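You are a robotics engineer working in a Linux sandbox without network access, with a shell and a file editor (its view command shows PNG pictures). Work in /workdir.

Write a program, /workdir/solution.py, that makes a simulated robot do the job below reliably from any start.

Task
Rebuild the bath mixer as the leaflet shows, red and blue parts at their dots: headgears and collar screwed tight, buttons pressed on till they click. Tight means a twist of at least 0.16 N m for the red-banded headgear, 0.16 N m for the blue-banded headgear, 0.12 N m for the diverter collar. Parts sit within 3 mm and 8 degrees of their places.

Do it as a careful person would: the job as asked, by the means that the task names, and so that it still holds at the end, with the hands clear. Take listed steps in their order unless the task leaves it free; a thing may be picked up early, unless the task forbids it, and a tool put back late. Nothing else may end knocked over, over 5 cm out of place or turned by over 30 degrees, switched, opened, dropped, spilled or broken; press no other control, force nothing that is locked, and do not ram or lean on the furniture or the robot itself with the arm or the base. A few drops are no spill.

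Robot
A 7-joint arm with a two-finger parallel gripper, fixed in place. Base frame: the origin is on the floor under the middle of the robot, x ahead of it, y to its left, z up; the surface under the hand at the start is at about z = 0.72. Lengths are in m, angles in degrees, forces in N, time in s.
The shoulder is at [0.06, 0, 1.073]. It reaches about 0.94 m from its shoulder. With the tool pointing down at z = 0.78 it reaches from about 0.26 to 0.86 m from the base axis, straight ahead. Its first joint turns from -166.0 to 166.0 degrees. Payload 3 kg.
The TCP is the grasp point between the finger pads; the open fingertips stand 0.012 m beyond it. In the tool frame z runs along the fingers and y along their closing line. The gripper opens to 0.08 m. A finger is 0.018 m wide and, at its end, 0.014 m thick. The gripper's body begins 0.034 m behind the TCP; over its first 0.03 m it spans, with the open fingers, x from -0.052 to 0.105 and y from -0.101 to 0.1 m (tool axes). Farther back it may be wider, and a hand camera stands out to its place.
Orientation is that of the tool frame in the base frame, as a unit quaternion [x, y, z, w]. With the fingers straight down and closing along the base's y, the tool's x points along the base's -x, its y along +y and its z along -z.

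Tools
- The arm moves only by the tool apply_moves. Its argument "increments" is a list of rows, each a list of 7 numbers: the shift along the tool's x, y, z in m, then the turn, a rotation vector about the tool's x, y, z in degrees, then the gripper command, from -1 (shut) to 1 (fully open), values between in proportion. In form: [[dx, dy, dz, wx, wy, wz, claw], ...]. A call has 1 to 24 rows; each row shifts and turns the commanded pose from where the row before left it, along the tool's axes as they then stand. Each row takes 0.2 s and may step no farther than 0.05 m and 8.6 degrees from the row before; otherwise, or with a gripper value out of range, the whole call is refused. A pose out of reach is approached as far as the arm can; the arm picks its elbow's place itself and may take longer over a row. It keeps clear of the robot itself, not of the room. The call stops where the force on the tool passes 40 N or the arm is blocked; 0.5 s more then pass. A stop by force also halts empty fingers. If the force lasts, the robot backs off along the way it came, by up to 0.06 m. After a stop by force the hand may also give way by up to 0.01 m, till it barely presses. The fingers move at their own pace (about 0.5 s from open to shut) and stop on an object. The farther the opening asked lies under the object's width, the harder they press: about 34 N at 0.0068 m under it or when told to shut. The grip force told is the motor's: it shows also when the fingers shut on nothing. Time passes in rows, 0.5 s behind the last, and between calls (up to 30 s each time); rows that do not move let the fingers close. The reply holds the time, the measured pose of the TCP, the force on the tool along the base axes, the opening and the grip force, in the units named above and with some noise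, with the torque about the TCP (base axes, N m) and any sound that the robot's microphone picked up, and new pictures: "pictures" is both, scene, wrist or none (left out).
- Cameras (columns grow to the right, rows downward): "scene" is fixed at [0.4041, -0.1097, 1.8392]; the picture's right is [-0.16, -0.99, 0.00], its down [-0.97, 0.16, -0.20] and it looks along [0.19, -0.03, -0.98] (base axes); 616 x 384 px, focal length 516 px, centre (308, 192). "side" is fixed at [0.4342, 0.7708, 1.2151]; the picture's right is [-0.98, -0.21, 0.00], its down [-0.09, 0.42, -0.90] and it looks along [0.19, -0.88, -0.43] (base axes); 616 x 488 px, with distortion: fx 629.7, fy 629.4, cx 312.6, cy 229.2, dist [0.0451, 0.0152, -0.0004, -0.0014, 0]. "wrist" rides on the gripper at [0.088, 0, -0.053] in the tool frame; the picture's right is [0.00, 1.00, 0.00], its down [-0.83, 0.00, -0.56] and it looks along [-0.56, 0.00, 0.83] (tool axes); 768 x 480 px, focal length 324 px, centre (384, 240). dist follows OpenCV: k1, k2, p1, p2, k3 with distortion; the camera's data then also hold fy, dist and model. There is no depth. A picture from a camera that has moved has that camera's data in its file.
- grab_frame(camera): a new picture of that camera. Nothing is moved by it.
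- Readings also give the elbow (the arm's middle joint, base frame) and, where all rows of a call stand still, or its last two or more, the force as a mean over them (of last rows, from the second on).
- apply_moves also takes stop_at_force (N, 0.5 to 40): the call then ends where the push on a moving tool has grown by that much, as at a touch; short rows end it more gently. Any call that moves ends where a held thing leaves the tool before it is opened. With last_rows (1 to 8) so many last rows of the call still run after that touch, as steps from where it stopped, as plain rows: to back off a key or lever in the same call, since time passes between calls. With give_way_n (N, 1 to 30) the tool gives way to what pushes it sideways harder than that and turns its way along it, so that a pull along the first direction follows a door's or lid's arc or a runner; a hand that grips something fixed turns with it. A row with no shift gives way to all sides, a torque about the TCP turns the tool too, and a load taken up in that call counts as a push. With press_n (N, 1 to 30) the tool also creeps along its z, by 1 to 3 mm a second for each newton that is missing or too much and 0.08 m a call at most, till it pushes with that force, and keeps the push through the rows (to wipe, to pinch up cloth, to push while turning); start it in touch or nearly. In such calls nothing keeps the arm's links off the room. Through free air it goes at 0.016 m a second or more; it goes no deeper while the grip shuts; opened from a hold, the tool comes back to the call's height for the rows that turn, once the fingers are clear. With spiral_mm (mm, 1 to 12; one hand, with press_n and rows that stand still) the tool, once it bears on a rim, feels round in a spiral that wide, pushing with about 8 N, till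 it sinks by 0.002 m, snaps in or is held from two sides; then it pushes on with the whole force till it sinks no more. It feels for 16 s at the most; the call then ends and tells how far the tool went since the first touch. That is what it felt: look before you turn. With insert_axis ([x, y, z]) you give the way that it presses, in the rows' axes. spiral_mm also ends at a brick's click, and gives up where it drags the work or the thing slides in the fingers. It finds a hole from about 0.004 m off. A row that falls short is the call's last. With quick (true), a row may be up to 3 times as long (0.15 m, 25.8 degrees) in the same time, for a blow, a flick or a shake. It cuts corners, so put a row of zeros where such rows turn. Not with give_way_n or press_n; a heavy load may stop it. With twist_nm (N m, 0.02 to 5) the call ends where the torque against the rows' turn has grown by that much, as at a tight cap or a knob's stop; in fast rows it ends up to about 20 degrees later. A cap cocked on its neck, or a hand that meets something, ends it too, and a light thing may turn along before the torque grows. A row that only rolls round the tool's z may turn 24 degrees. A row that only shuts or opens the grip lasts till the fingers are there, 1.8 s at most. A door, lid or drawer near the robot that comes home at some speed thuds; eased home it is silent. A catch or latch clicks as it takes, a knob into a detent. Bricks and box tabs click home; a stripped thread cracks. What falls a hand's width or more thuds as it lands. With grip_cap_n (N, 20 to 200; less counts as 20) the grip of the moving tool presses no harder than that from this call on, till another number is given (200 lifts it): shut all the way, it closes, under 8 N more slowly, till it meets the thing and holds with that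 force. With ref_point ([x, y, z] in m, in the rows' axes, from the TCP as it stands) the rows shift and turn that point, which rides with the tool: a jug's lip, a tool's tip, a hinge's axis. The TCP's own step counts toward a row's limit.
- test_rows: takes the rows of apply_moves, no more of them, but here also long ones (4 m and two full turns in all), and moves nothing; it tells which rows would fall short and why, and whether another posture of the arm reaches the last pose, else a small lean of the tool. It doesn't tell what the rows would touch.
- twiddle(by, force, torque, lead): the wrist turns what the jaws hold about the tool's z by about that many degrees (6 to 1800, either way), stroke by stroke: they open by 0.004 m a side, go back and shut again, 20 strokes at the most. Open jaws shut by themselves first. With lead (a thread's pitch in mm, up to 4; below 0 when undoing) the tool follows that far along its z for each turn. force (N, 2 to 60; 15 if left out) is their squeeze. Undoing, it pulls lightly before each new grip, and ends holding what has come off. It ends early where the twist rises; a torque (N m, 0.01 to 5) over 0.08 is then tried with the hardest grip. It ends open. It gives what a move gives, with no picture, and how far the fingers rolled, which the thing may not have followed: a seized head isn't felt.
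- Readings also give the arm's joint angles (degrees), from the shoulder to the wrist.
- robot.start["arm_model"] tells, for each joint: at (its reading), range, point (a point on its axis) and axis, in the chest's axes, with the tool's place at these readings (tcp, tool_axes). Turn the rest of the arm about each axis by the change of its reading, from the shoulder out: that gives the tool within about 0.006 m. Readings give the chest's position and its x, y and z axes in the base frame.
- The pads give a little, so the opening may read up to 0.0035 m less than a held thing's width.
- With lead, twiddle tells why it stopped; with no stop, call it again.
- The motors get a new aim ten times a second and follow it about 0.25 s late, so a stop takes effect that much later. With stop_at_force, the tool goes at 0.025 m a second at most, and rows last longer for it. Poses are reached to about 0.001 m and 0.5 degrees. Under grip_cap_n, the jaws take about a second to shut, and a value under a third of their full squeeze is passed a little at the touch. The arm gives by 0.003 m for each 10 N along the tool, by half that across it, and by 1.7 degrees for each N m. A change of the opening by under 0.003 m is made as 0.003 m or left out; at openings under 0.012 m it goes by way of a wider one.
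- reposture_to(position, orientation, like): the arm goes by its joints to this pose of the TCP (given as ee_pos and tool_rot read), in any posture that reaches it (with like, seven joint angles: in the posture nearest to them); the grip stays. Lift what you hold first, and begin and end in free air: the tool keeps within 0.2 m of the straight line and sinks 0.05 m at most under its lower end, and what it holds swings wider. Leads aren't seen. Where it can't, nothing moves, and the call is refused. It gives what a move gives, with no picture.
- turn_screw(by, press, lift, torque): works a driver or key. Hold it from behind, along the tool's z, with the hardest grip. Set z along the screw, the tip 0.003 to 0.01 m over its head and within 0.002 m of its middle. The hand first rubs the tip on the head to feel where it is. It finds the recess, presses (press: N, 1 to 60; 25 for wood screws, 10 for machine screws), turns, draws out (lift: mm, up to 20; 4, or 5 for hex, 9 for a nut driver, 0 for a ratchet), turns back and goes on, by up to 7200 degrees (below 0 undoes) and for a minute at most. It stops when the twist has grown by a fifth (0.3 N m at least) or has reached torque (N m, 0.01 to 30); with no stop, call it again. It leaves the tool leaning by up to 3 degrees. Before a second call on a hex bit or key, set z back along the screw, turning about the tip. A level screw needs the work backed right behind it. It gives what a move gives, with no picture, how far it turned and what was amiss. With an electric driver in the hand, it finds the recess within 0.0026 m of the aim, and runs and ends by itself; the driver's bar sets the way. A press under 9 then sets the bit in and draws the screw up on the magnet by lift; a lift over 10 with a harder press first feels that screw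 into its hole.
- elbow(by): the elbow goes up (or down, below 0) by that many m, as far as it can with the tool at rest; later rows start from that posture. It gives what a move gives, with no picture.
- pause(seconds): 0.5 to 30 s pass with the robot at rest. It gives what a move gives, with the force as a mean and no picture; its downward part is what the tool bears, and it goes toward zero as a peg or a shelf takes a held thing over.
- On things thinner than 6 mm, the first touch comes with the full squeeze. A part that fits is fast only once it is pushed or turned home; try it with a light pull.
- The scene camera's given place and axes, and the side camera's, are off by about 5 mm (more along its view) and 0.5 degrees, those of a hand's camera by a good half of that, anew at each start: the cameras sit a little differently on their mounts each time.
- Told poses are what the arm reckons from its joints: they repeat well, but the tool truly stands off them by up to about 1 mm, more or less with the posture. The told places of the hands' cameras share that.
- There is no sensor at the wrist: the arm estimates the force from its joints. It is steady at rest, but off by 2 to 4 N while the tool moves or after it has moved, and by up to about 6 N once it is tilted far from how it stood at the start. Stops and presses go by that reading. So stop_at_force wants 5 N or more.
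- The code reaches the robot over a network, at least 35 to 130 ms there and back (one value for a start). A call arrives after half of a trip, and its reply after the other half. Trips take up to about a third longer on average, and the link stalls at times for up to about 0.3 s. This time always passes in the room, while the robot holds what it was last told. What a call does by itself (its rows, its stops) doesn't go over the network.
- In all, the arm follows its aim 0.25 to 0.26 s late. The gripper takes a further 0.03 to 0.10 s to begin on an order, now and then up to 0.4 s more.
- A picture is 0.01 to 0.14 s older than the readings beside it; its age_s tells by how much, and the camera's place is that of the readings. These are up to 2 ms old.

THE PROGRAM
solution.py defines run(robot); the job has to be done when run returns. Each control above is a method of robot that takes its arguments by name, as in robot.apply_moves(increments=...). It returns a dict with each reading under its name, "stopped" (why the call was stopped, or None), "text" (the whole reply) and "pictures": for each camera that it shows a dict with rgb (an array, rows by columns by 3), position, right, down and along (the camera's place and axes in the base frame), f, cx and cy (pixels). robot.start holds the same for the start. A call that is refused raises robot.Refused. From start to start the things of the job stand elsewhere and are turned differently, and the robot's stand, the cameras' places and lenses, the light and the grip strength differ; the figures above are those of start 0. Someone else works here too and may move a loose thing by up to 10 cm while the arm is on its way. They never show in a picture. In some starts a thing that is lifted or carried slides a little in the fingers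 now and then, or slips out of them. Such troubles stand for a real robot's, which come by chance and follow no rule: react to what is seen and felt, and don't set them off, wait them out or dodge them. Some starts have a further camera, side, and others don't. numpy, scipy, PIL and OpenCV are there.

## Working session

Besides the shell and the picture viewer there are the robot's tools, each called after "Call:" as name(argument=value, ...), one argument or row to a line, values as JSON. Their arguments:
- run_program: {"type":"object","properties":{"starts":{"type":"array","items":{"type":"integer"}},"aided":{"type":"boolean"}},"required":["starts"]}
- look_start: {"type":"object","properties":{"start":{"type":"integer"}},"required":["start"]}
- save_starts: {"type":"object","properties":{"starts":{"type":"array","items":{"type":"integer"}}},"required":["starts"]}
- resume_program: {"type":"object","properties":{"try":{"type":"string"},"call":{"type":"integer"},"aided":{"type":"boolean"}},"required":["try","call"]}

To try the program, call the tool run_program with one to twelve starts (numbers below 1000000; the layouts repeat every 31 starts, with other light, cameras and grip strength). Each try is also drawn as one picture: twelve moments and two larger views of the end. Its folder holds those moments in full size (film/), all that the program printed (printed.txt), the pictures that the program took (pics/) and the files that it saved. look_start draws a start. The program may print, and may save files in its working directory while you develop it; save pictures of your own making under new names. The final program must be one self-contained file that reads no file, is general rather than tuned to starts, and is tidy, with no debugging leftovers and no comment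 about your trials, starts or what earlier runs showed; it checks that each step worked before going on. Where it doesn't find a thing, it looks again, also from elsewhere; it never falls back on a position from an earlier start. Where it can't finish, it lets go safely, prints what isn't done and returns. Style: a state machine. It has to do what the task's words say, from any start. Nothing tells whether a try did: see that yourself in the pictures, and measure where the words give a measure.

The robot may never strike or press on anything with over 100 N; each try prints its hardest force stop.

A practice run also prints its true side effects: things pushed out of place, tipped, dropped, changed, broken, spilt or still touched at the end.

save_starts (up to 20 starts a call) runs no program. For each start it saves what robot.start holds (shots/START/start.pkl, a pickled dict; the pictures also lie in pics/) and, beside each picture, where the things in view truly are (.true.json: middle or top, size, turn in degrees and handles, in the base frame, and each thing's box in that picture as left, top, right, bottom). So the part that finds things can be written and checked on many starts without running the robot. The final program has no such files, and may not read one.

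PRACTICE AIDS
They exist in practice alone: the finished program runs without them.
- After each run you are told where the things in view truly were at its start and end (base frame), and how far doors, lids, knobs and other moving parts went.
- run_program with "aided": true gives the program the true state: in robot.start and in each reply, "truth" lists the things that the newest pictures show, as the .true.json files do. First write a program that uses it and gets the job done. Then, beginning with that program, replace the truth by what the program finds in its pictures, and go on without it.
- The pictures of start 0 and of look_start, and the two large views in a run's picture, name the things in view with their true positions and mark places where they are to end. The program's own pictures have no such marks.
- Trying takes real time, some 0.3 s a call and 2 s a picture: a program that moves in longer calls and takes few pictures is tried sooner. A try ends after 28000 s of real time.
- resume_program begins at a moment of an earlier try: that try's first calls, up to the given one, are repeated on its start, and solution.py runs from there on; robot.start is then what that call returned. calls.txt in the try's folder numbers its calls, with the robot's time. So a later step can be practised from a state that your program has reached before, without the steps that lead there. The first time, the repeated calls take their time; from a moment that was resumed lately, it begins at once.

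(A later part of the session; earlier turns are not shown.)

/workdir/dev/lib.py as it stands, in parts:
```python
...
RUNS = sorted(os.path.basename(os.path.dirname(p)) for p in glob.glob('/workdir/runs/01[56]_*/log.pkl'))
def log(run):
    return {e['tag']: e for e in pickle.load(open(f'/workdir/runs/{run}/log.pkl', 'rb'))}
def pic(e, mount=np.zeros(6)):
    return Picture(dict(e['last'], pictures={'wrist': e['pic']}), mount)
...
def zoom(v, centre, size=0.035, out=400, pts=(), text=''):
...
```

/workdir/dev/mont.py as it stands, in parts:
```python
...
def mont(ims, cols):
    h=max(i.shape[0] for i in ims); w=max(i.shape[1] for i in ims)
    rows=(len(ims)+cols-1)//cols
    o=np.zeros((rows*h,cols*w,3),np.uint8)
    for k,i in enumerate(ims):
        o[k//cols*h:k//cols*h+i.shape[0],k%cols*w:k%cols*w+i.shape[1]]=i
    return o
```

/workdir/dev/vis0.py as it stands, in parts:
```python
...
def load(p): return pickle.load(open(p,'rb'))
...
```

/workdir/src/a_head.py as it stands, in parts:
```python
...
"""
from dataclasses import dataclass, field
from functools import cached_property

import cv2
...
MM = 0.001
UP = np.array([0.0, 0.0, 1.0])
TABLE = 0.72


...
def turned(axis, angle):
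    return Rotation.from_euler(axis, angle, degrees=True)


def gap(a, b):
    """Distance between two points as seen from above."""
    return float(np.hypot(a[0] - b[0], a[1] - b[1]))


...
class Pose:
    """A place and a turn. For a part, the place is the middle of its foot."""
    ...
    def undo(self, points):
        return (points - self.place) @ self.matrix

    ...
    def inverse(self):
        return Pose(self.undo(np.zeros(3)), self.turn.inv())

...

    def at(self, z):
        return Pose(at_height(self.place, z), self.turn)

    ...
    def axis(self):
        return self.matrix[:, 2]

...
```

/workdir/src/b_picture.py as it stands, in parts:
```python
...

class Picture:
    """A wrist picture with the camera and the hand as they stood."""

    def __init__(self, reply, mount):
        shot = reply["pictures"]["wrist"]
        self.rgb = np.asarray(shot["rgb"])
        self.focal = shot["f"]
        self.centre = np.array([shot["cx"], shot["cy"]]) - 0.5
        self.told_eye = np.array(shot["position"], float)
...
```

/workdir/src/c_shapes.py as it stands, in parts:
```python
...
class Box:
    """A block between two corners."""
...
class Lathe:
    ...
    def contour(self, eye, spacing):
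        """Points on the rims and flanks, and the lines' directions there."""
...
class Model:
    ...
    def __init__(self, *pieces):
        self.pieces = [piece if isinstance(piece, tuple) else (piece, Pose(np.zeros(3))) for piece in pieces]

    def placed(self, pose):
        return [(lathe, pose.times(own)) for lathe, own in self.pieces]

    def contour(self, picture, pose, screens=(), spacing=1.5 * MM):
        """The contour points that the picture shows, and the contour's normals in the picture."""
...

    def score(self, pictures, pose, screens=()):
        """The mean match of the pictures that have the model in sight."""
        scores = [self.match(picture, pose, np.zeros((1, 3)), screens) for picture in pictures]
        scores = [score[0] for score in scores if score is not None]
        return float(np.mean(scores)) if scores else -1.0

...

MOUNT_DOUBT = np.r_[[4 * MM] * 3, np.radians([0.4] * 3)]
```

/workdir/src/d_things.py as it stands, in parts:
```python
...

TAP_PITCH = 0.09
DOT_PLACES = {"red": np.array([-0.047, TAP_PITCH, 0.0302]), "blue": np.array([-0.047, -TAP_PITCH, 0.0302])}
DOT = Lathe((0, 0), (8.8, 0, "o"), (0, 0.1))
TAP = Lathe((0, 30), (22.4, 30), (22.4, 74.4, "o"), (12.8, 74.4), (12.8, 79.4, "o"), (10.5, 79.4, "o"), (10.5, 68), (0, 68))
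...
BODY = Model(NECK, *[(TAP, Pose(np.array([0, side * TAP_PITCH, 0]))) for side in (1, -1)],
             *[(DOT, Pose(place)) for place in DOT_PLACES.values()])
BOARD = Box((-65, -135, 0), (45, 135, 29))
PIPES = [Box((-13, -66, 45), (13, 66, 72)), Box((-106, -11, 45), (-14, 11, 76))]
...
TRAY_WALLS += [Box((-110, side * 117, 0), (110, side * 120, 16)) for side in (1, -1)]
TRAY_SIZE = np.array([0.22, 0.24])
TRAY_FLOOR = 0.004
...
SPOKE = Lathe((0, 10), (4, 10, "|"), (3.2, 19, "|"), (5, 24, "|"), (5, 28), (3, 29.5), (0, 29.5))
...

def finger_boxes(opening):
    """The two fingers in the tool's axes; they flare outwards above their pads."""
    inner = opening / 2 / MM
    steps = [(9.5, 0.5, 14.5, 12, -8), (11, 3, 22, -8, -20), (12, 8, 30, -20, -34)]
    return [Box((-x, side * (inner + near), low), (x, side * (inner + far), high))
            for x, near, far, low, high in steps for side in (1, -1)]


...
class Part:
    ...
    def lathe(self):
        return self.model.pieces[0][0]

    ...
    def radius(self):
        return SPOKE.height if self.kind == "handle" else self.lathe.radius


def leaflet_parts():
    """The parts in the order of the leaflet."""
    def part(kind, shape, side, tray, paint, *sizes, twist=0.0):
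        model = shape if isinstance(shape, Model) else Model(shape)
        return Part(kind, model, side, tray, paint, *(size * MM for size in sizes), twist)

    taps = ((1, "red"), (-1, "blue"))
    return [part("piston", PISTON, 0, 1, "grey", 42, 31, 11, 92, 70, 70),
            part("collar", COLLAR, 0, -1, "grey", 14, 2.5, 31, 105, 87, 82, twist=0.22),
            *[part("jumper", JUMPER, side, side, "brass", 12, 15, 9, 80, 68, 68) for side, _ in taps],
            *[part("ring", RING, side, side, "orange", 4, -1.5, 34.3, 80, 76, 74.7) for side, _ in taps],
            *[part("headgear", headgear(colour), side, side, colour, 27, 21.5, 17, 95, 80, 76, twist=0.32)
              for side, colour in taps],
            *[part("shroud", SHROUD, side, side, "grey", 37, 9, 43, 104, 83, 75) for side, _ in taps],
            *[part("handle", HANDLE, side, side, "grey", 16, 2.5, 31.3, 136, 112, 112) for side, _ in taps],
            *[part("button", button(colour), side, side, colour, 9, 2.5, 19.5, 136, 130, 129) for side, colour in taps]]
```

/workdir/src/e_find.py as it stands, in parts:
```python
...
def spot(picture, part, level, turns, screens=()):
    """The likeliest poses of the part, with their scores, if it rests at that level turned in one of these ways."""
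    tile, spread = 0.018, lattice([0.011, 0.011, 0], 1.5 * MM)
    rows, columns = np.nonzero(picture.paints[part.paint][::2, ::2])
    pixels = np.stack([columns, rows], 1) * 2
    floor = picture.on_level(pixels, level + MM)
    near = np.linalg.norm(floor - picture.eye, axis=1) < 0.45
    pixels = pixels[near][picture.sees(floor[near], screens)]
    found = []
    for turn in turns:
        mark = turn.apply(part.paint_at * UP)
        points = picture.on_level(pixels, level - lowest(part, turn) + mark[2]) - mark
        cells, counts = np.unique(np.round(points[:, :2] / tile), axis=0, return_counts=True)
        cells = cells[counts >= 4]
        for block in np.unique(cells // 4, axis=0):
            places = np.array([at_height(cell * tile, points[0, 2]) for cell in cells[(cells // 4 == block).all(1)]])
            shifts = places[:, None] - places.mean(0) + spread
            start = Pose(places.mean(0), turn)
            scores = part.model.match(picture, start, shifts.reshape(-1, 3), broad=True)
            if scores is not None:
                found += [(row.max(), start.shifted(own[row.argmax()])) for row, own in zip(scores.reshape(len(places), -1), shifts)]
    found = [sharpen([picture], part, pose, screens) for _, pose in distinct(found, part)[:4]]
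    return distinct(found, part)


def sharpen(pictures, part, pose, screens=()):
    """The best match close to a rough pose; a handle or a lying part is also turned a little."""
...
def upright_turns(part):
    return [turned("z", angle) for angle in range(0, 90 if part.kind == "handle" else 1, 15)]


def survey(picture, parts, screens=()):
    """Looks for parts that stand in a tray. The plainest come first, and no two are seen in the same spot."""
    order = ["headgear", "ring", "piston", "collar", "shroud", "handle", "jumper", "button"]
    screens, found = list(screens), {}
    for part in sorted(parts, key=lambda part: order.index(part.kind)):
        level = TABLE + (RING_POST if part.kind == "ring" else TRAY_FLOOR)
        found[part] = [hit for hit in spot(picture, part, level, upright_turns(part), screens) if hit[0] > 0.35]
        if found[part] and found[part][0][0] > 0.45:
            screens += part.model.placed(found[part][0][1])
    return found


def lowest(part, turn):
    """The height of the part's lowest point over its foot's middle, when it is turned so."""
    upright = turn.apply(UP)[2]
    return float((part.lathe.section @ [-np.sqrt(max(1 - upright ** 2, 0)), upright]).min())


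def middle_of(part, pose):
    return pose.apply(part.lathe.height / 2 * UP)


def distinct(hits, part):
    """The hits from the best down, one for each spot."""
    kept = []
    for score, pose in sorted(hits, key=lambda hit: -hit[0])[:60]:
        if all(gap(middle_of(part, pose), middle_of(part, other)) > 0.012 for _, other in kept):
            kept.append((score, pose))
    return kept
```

View /workdir/tmp/m1.png

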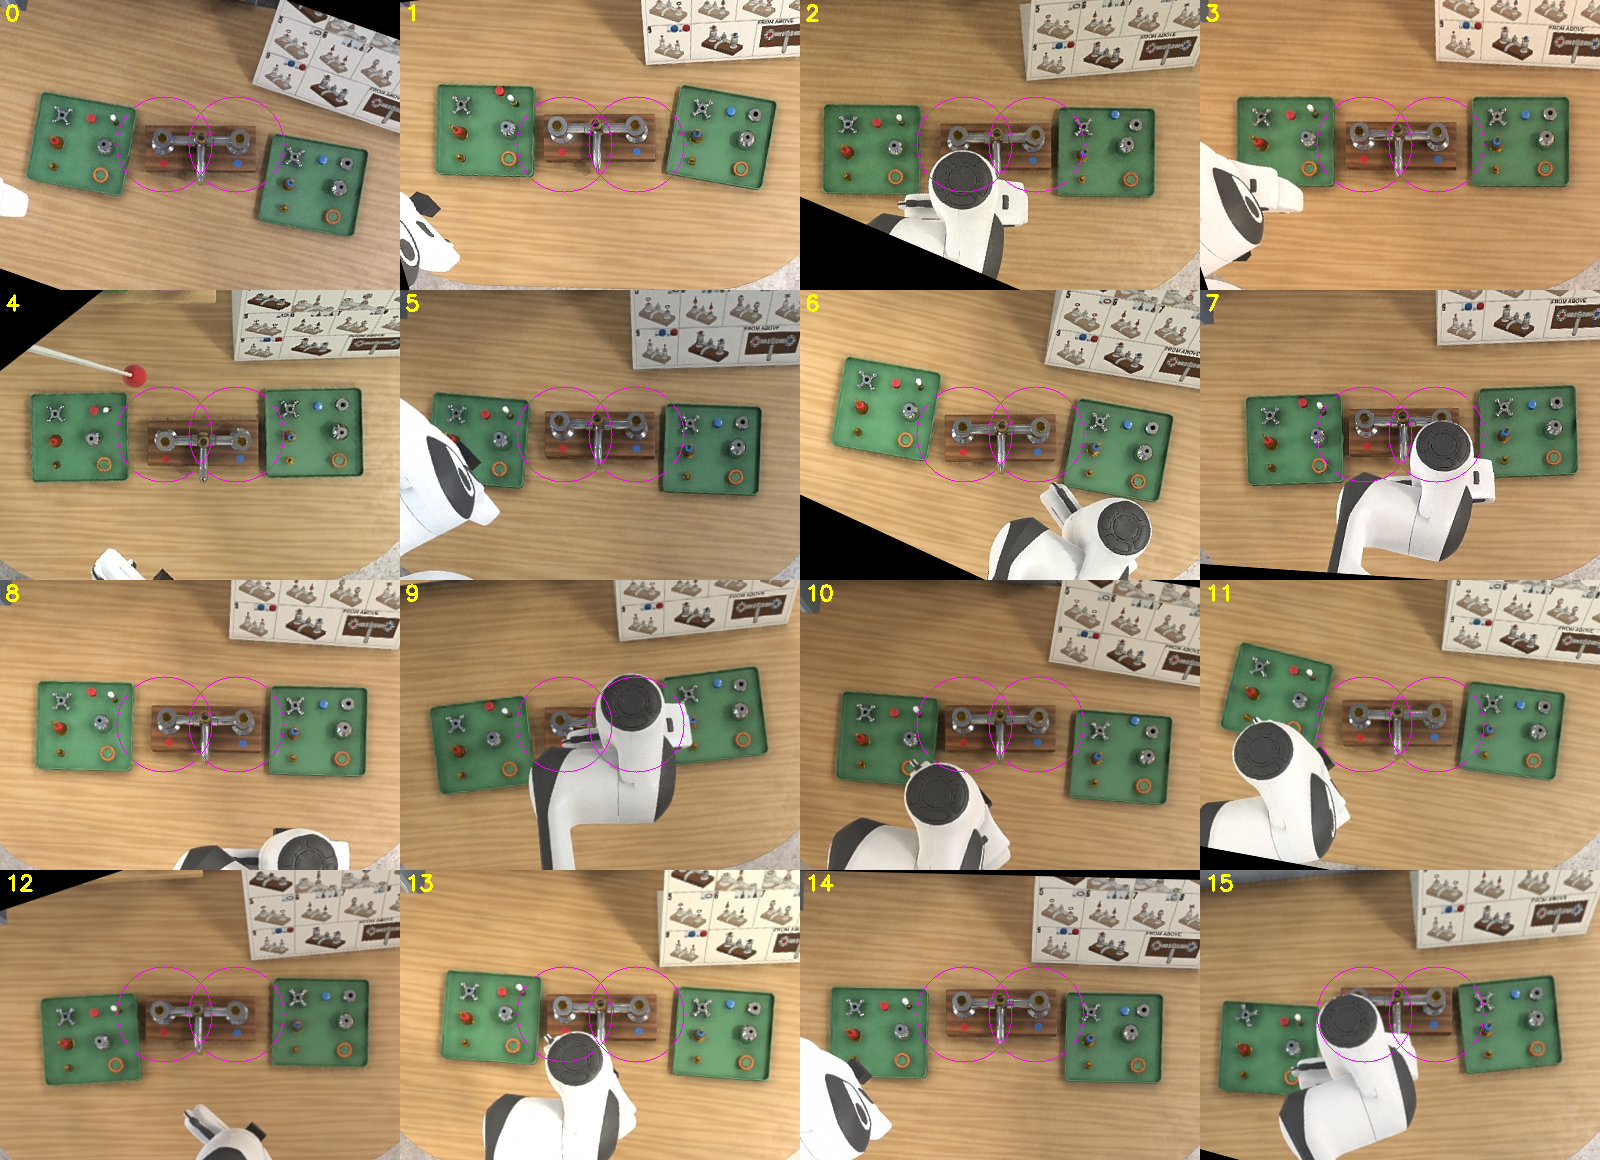

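View /workdir/tmp/m2.png

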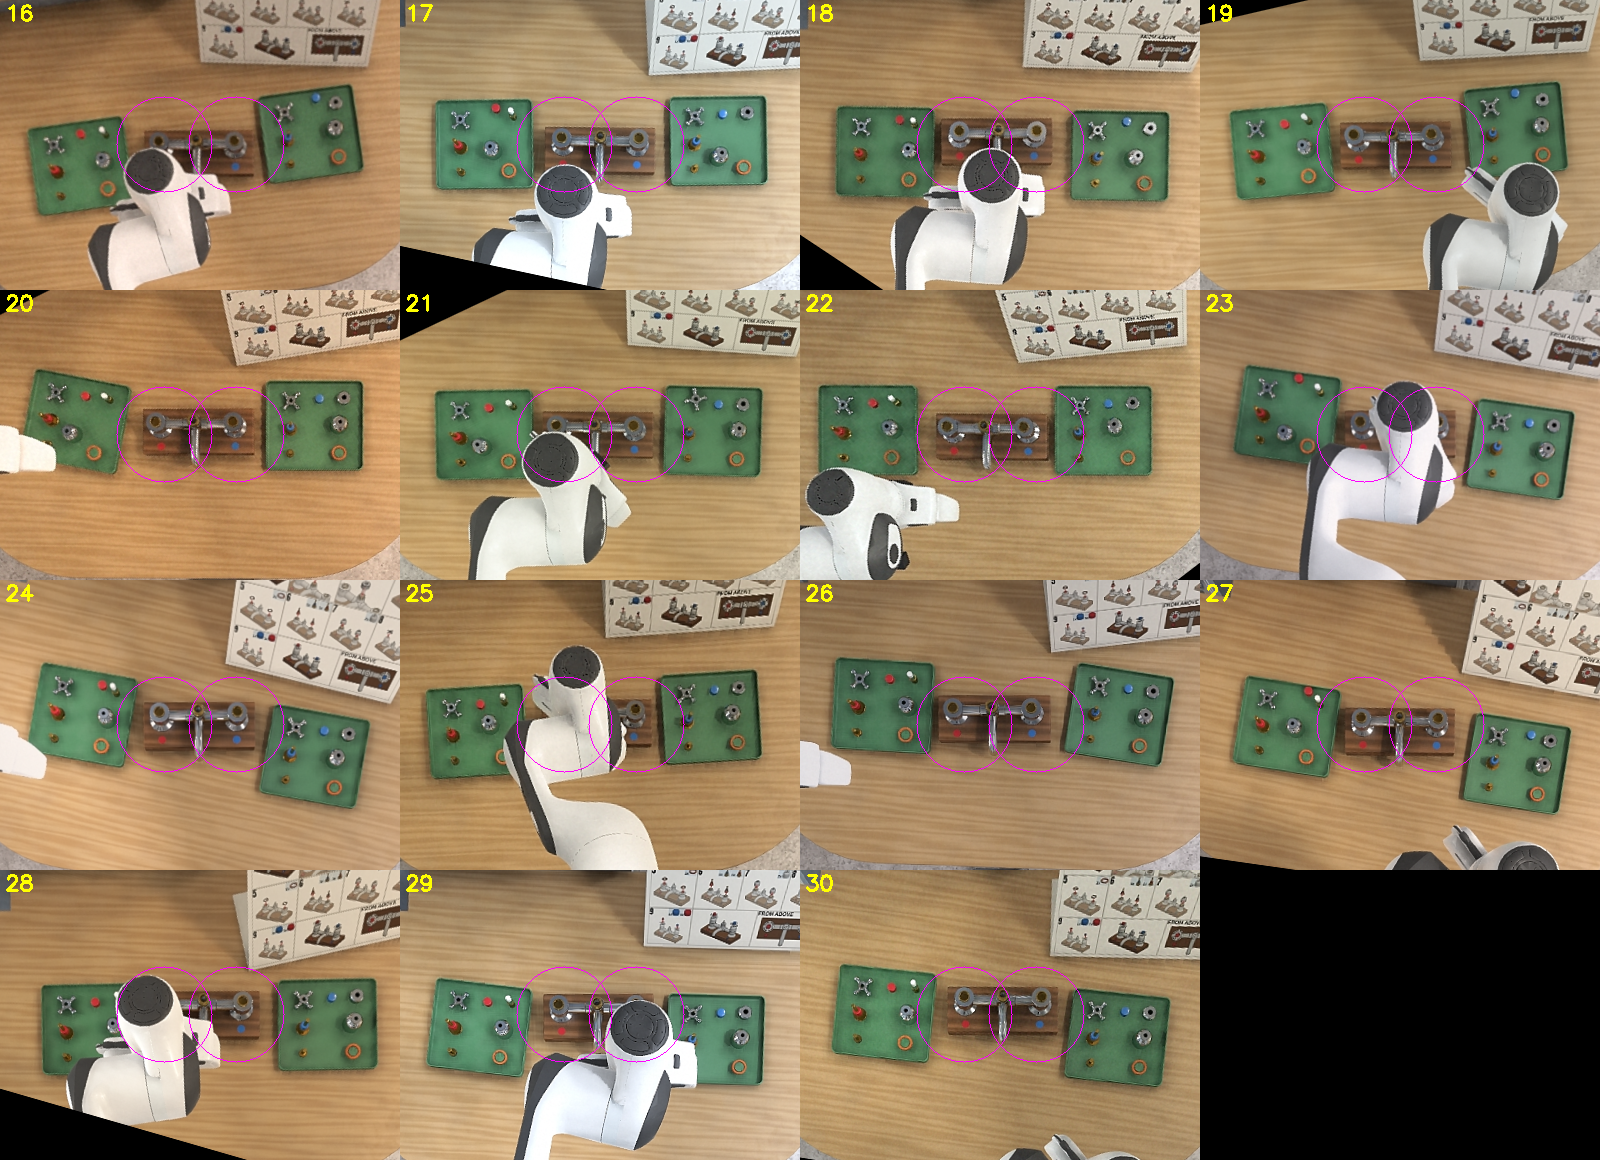

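```bash
cd /workdir
python3 - <<'E'
import re
p='/workdir/src/a_head.py'; s=open(p).read()
s=s.replace('''from dataclasses import dataclass, field
from functools import cached_property
''','''from collections import Counter
from dataclasses import dataclass
from enum import Enum, auto
from functools import cached_property
''')
s=s.replace('''TABLE = 0.72
''','''ZERO = np.zeros(3)
TABLE = 0.72
''')
s=s.replace('''    def at(self, z):''','''    def spun(self, angle):
        """Turned about its own axis."""
        return Pose(self.place, self.turn * turned("z", angle))

    def at(self, z):''')
s=s.replace("Pose(self.undo(np.zeros(3)), self.turn.inv())","Pose(self.undo(ZERO), self.turn.inv())")
open(p,'w').write(s)

p='/workdir/src/c_shapes.py'; s=open(p).read()
s=s.replace('(piece, Pose(np.zeros(3)))','(piece, Pose(ZERO))')
s=s.replace('''MOUNT_DOUBT = np.r_[[4 * MM] * 3, np.radians([0.4] * 3)]
''','')
s=s.rstrip()+'\n'
s=s.replace('''    def score(self, pictures, pose, screens=()):''','''    def in_sight(self, picture, pose, screens):
        """The share of the contour that the screens leave in sight."""
        return len(self.contour(picture, pose, screens, 3 * MM)[0]) / max(len(self.contour(picture, pose, (), 3 * MM)[0]), 1)

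    def score(self, pictures, pose, screens=()):''')
open(p,'w').write(s)
p='/workdir/src/b_picture.py'; s=open(p).read()
s=s.replace('''class Picture:''','''MOUNT_DOUBT = np.r_[[4 * MM] * 3, np.radians([0.4] * 3)]


class Picture:''')
open(p,'w').write(s)

p='/workdir/src/d_things.py'; s=open(p).read()
s=s.replace('''TRAY_SIZE =''','''BEHIND_TRAY = Box((150, -260, 40), (151, 200, 160))
TRAY_SIZE =''')
s=s.replace('''def finger_boxes(opening):''','''FINGERTIPS = 0.012


def finger_boxes(opening):''')
s=s.replace('''        return SPOKE.height if self.kind == "handle" else self.lathe.radius
''','''        return SPOKE.height if self.kind == "handle" else self.lathe.radius

    @property
    def period(self):
        """The step between the turns about its axis at which it can be gripped and fitted."""
        return 90 if self.kind == "handle" else 10

    def in_hand(self, tips=None):
        """Its pose in the tool's axes when it is gripped from above; a handle is taken between its spokes."""
        turn = turned("y", 180) * turned("z", 45 if self.kind == "handle" else 0)
        return Pose(((self.tips if tips is None else tips) + FINGERTIPS) * UP, turn)
''')
s=s.replace('''TAP_PITCH = 0.09
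''','''TAP_PITCH = 0.09
THREAD_PITCH = 0.0015
''')
s=s.replace('colour, 27, 21.5, 17, 95, 80, 76','colour, 27, 22, 17, 95, 80, 76')
open(p,'w').write(s)

p='/workdir/src/e_find.py'; s=open(p).read()
s=s.replace('''    found = [sharpen([picture], part, pose, screens) for _, pose in distinct(found, part)[:4]]
    return distinct(found, part)
''','''    found = [hit for hit in distinct(found, part)[:8] if part.model.in_sight(picture, hit[1], screens) > 0.6]
    return distinct([sharpen([picture], part, pose, screens) for _, pose in found[:4]], part)
''')
s=s.replace('''        found[part] = [hit for hit in spot(picture, part, level, upright_turns(part), screens) if hit[0] > 0.35]
        if found[part] and found[part][0][0] > 0.45:
            screens += part.model.placed(found[part][0][1])
''','''        found[part] = [pose for score, pose in spot(picture, part, level, upright_turns(part), screens)
                       if score > 0.28 and not any(overlap(part, pose, other, poses[0]) for other, poses in found.items() if poses)]
        if found[part]:
            screens += part.model.placed(found[part][0])
''')
s=s.replace('''def lowest(part, turn):''','''def overlap(part, pose, other, other_pose):
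    return gap(middle_of(part, pose), middle_of(other, other_pose)) < 0.8 * (part.lathe.radius + other.lathe.radius)


def lowest(part, turn):''')
open(p,'w').write(s)
E
cat > dev/det2.py <<'E'
from lib import *
CAL=pickle.load(open('tmp/cal.pkl','rb'))
PARTS=leaflet_parts(); ims=[]; n=0; t0=time.time()
for r in RUNS:
    L=log(r); m,bp,by=CAL[r]; body=Pose(bp,turned('z',by)); scr=BODY.placed(body)+[(b,body) for b in [BOARD,*PIPES]]
    for k in(1,-1):
        e=L[f'tray{k}_1']; v=pic(e,m)
        F=survey(v,[p for p in PARTS if p.tray==k],scr)
        for p,H in F.items():
            n+=1
            oks=[any(gap(q.place,t['centre'])<.004 for t in e['last']['truth'] if p.kind in t['name']) for q in H]
            if not oks or not oks[0]:
                print(r,k,p.kind,oks)
                for q,ok in zip(H[:2],oks): ims.append(zoom(v,middle_of(p,q),0.04,out=220,pts=[(p.model.contour(v,q,spacing=.003)[0],(255,0,255))],text=f'{p.kind} {p.model.score([v],q):.2f} {ok}'))
print(n,time.time()-t0)
if ims: cv2.imwrite('tmp/m1.png',mont(ims[:24],8))
E
python3 dev/det2.py
```

```text
224 71.5483980178833
```

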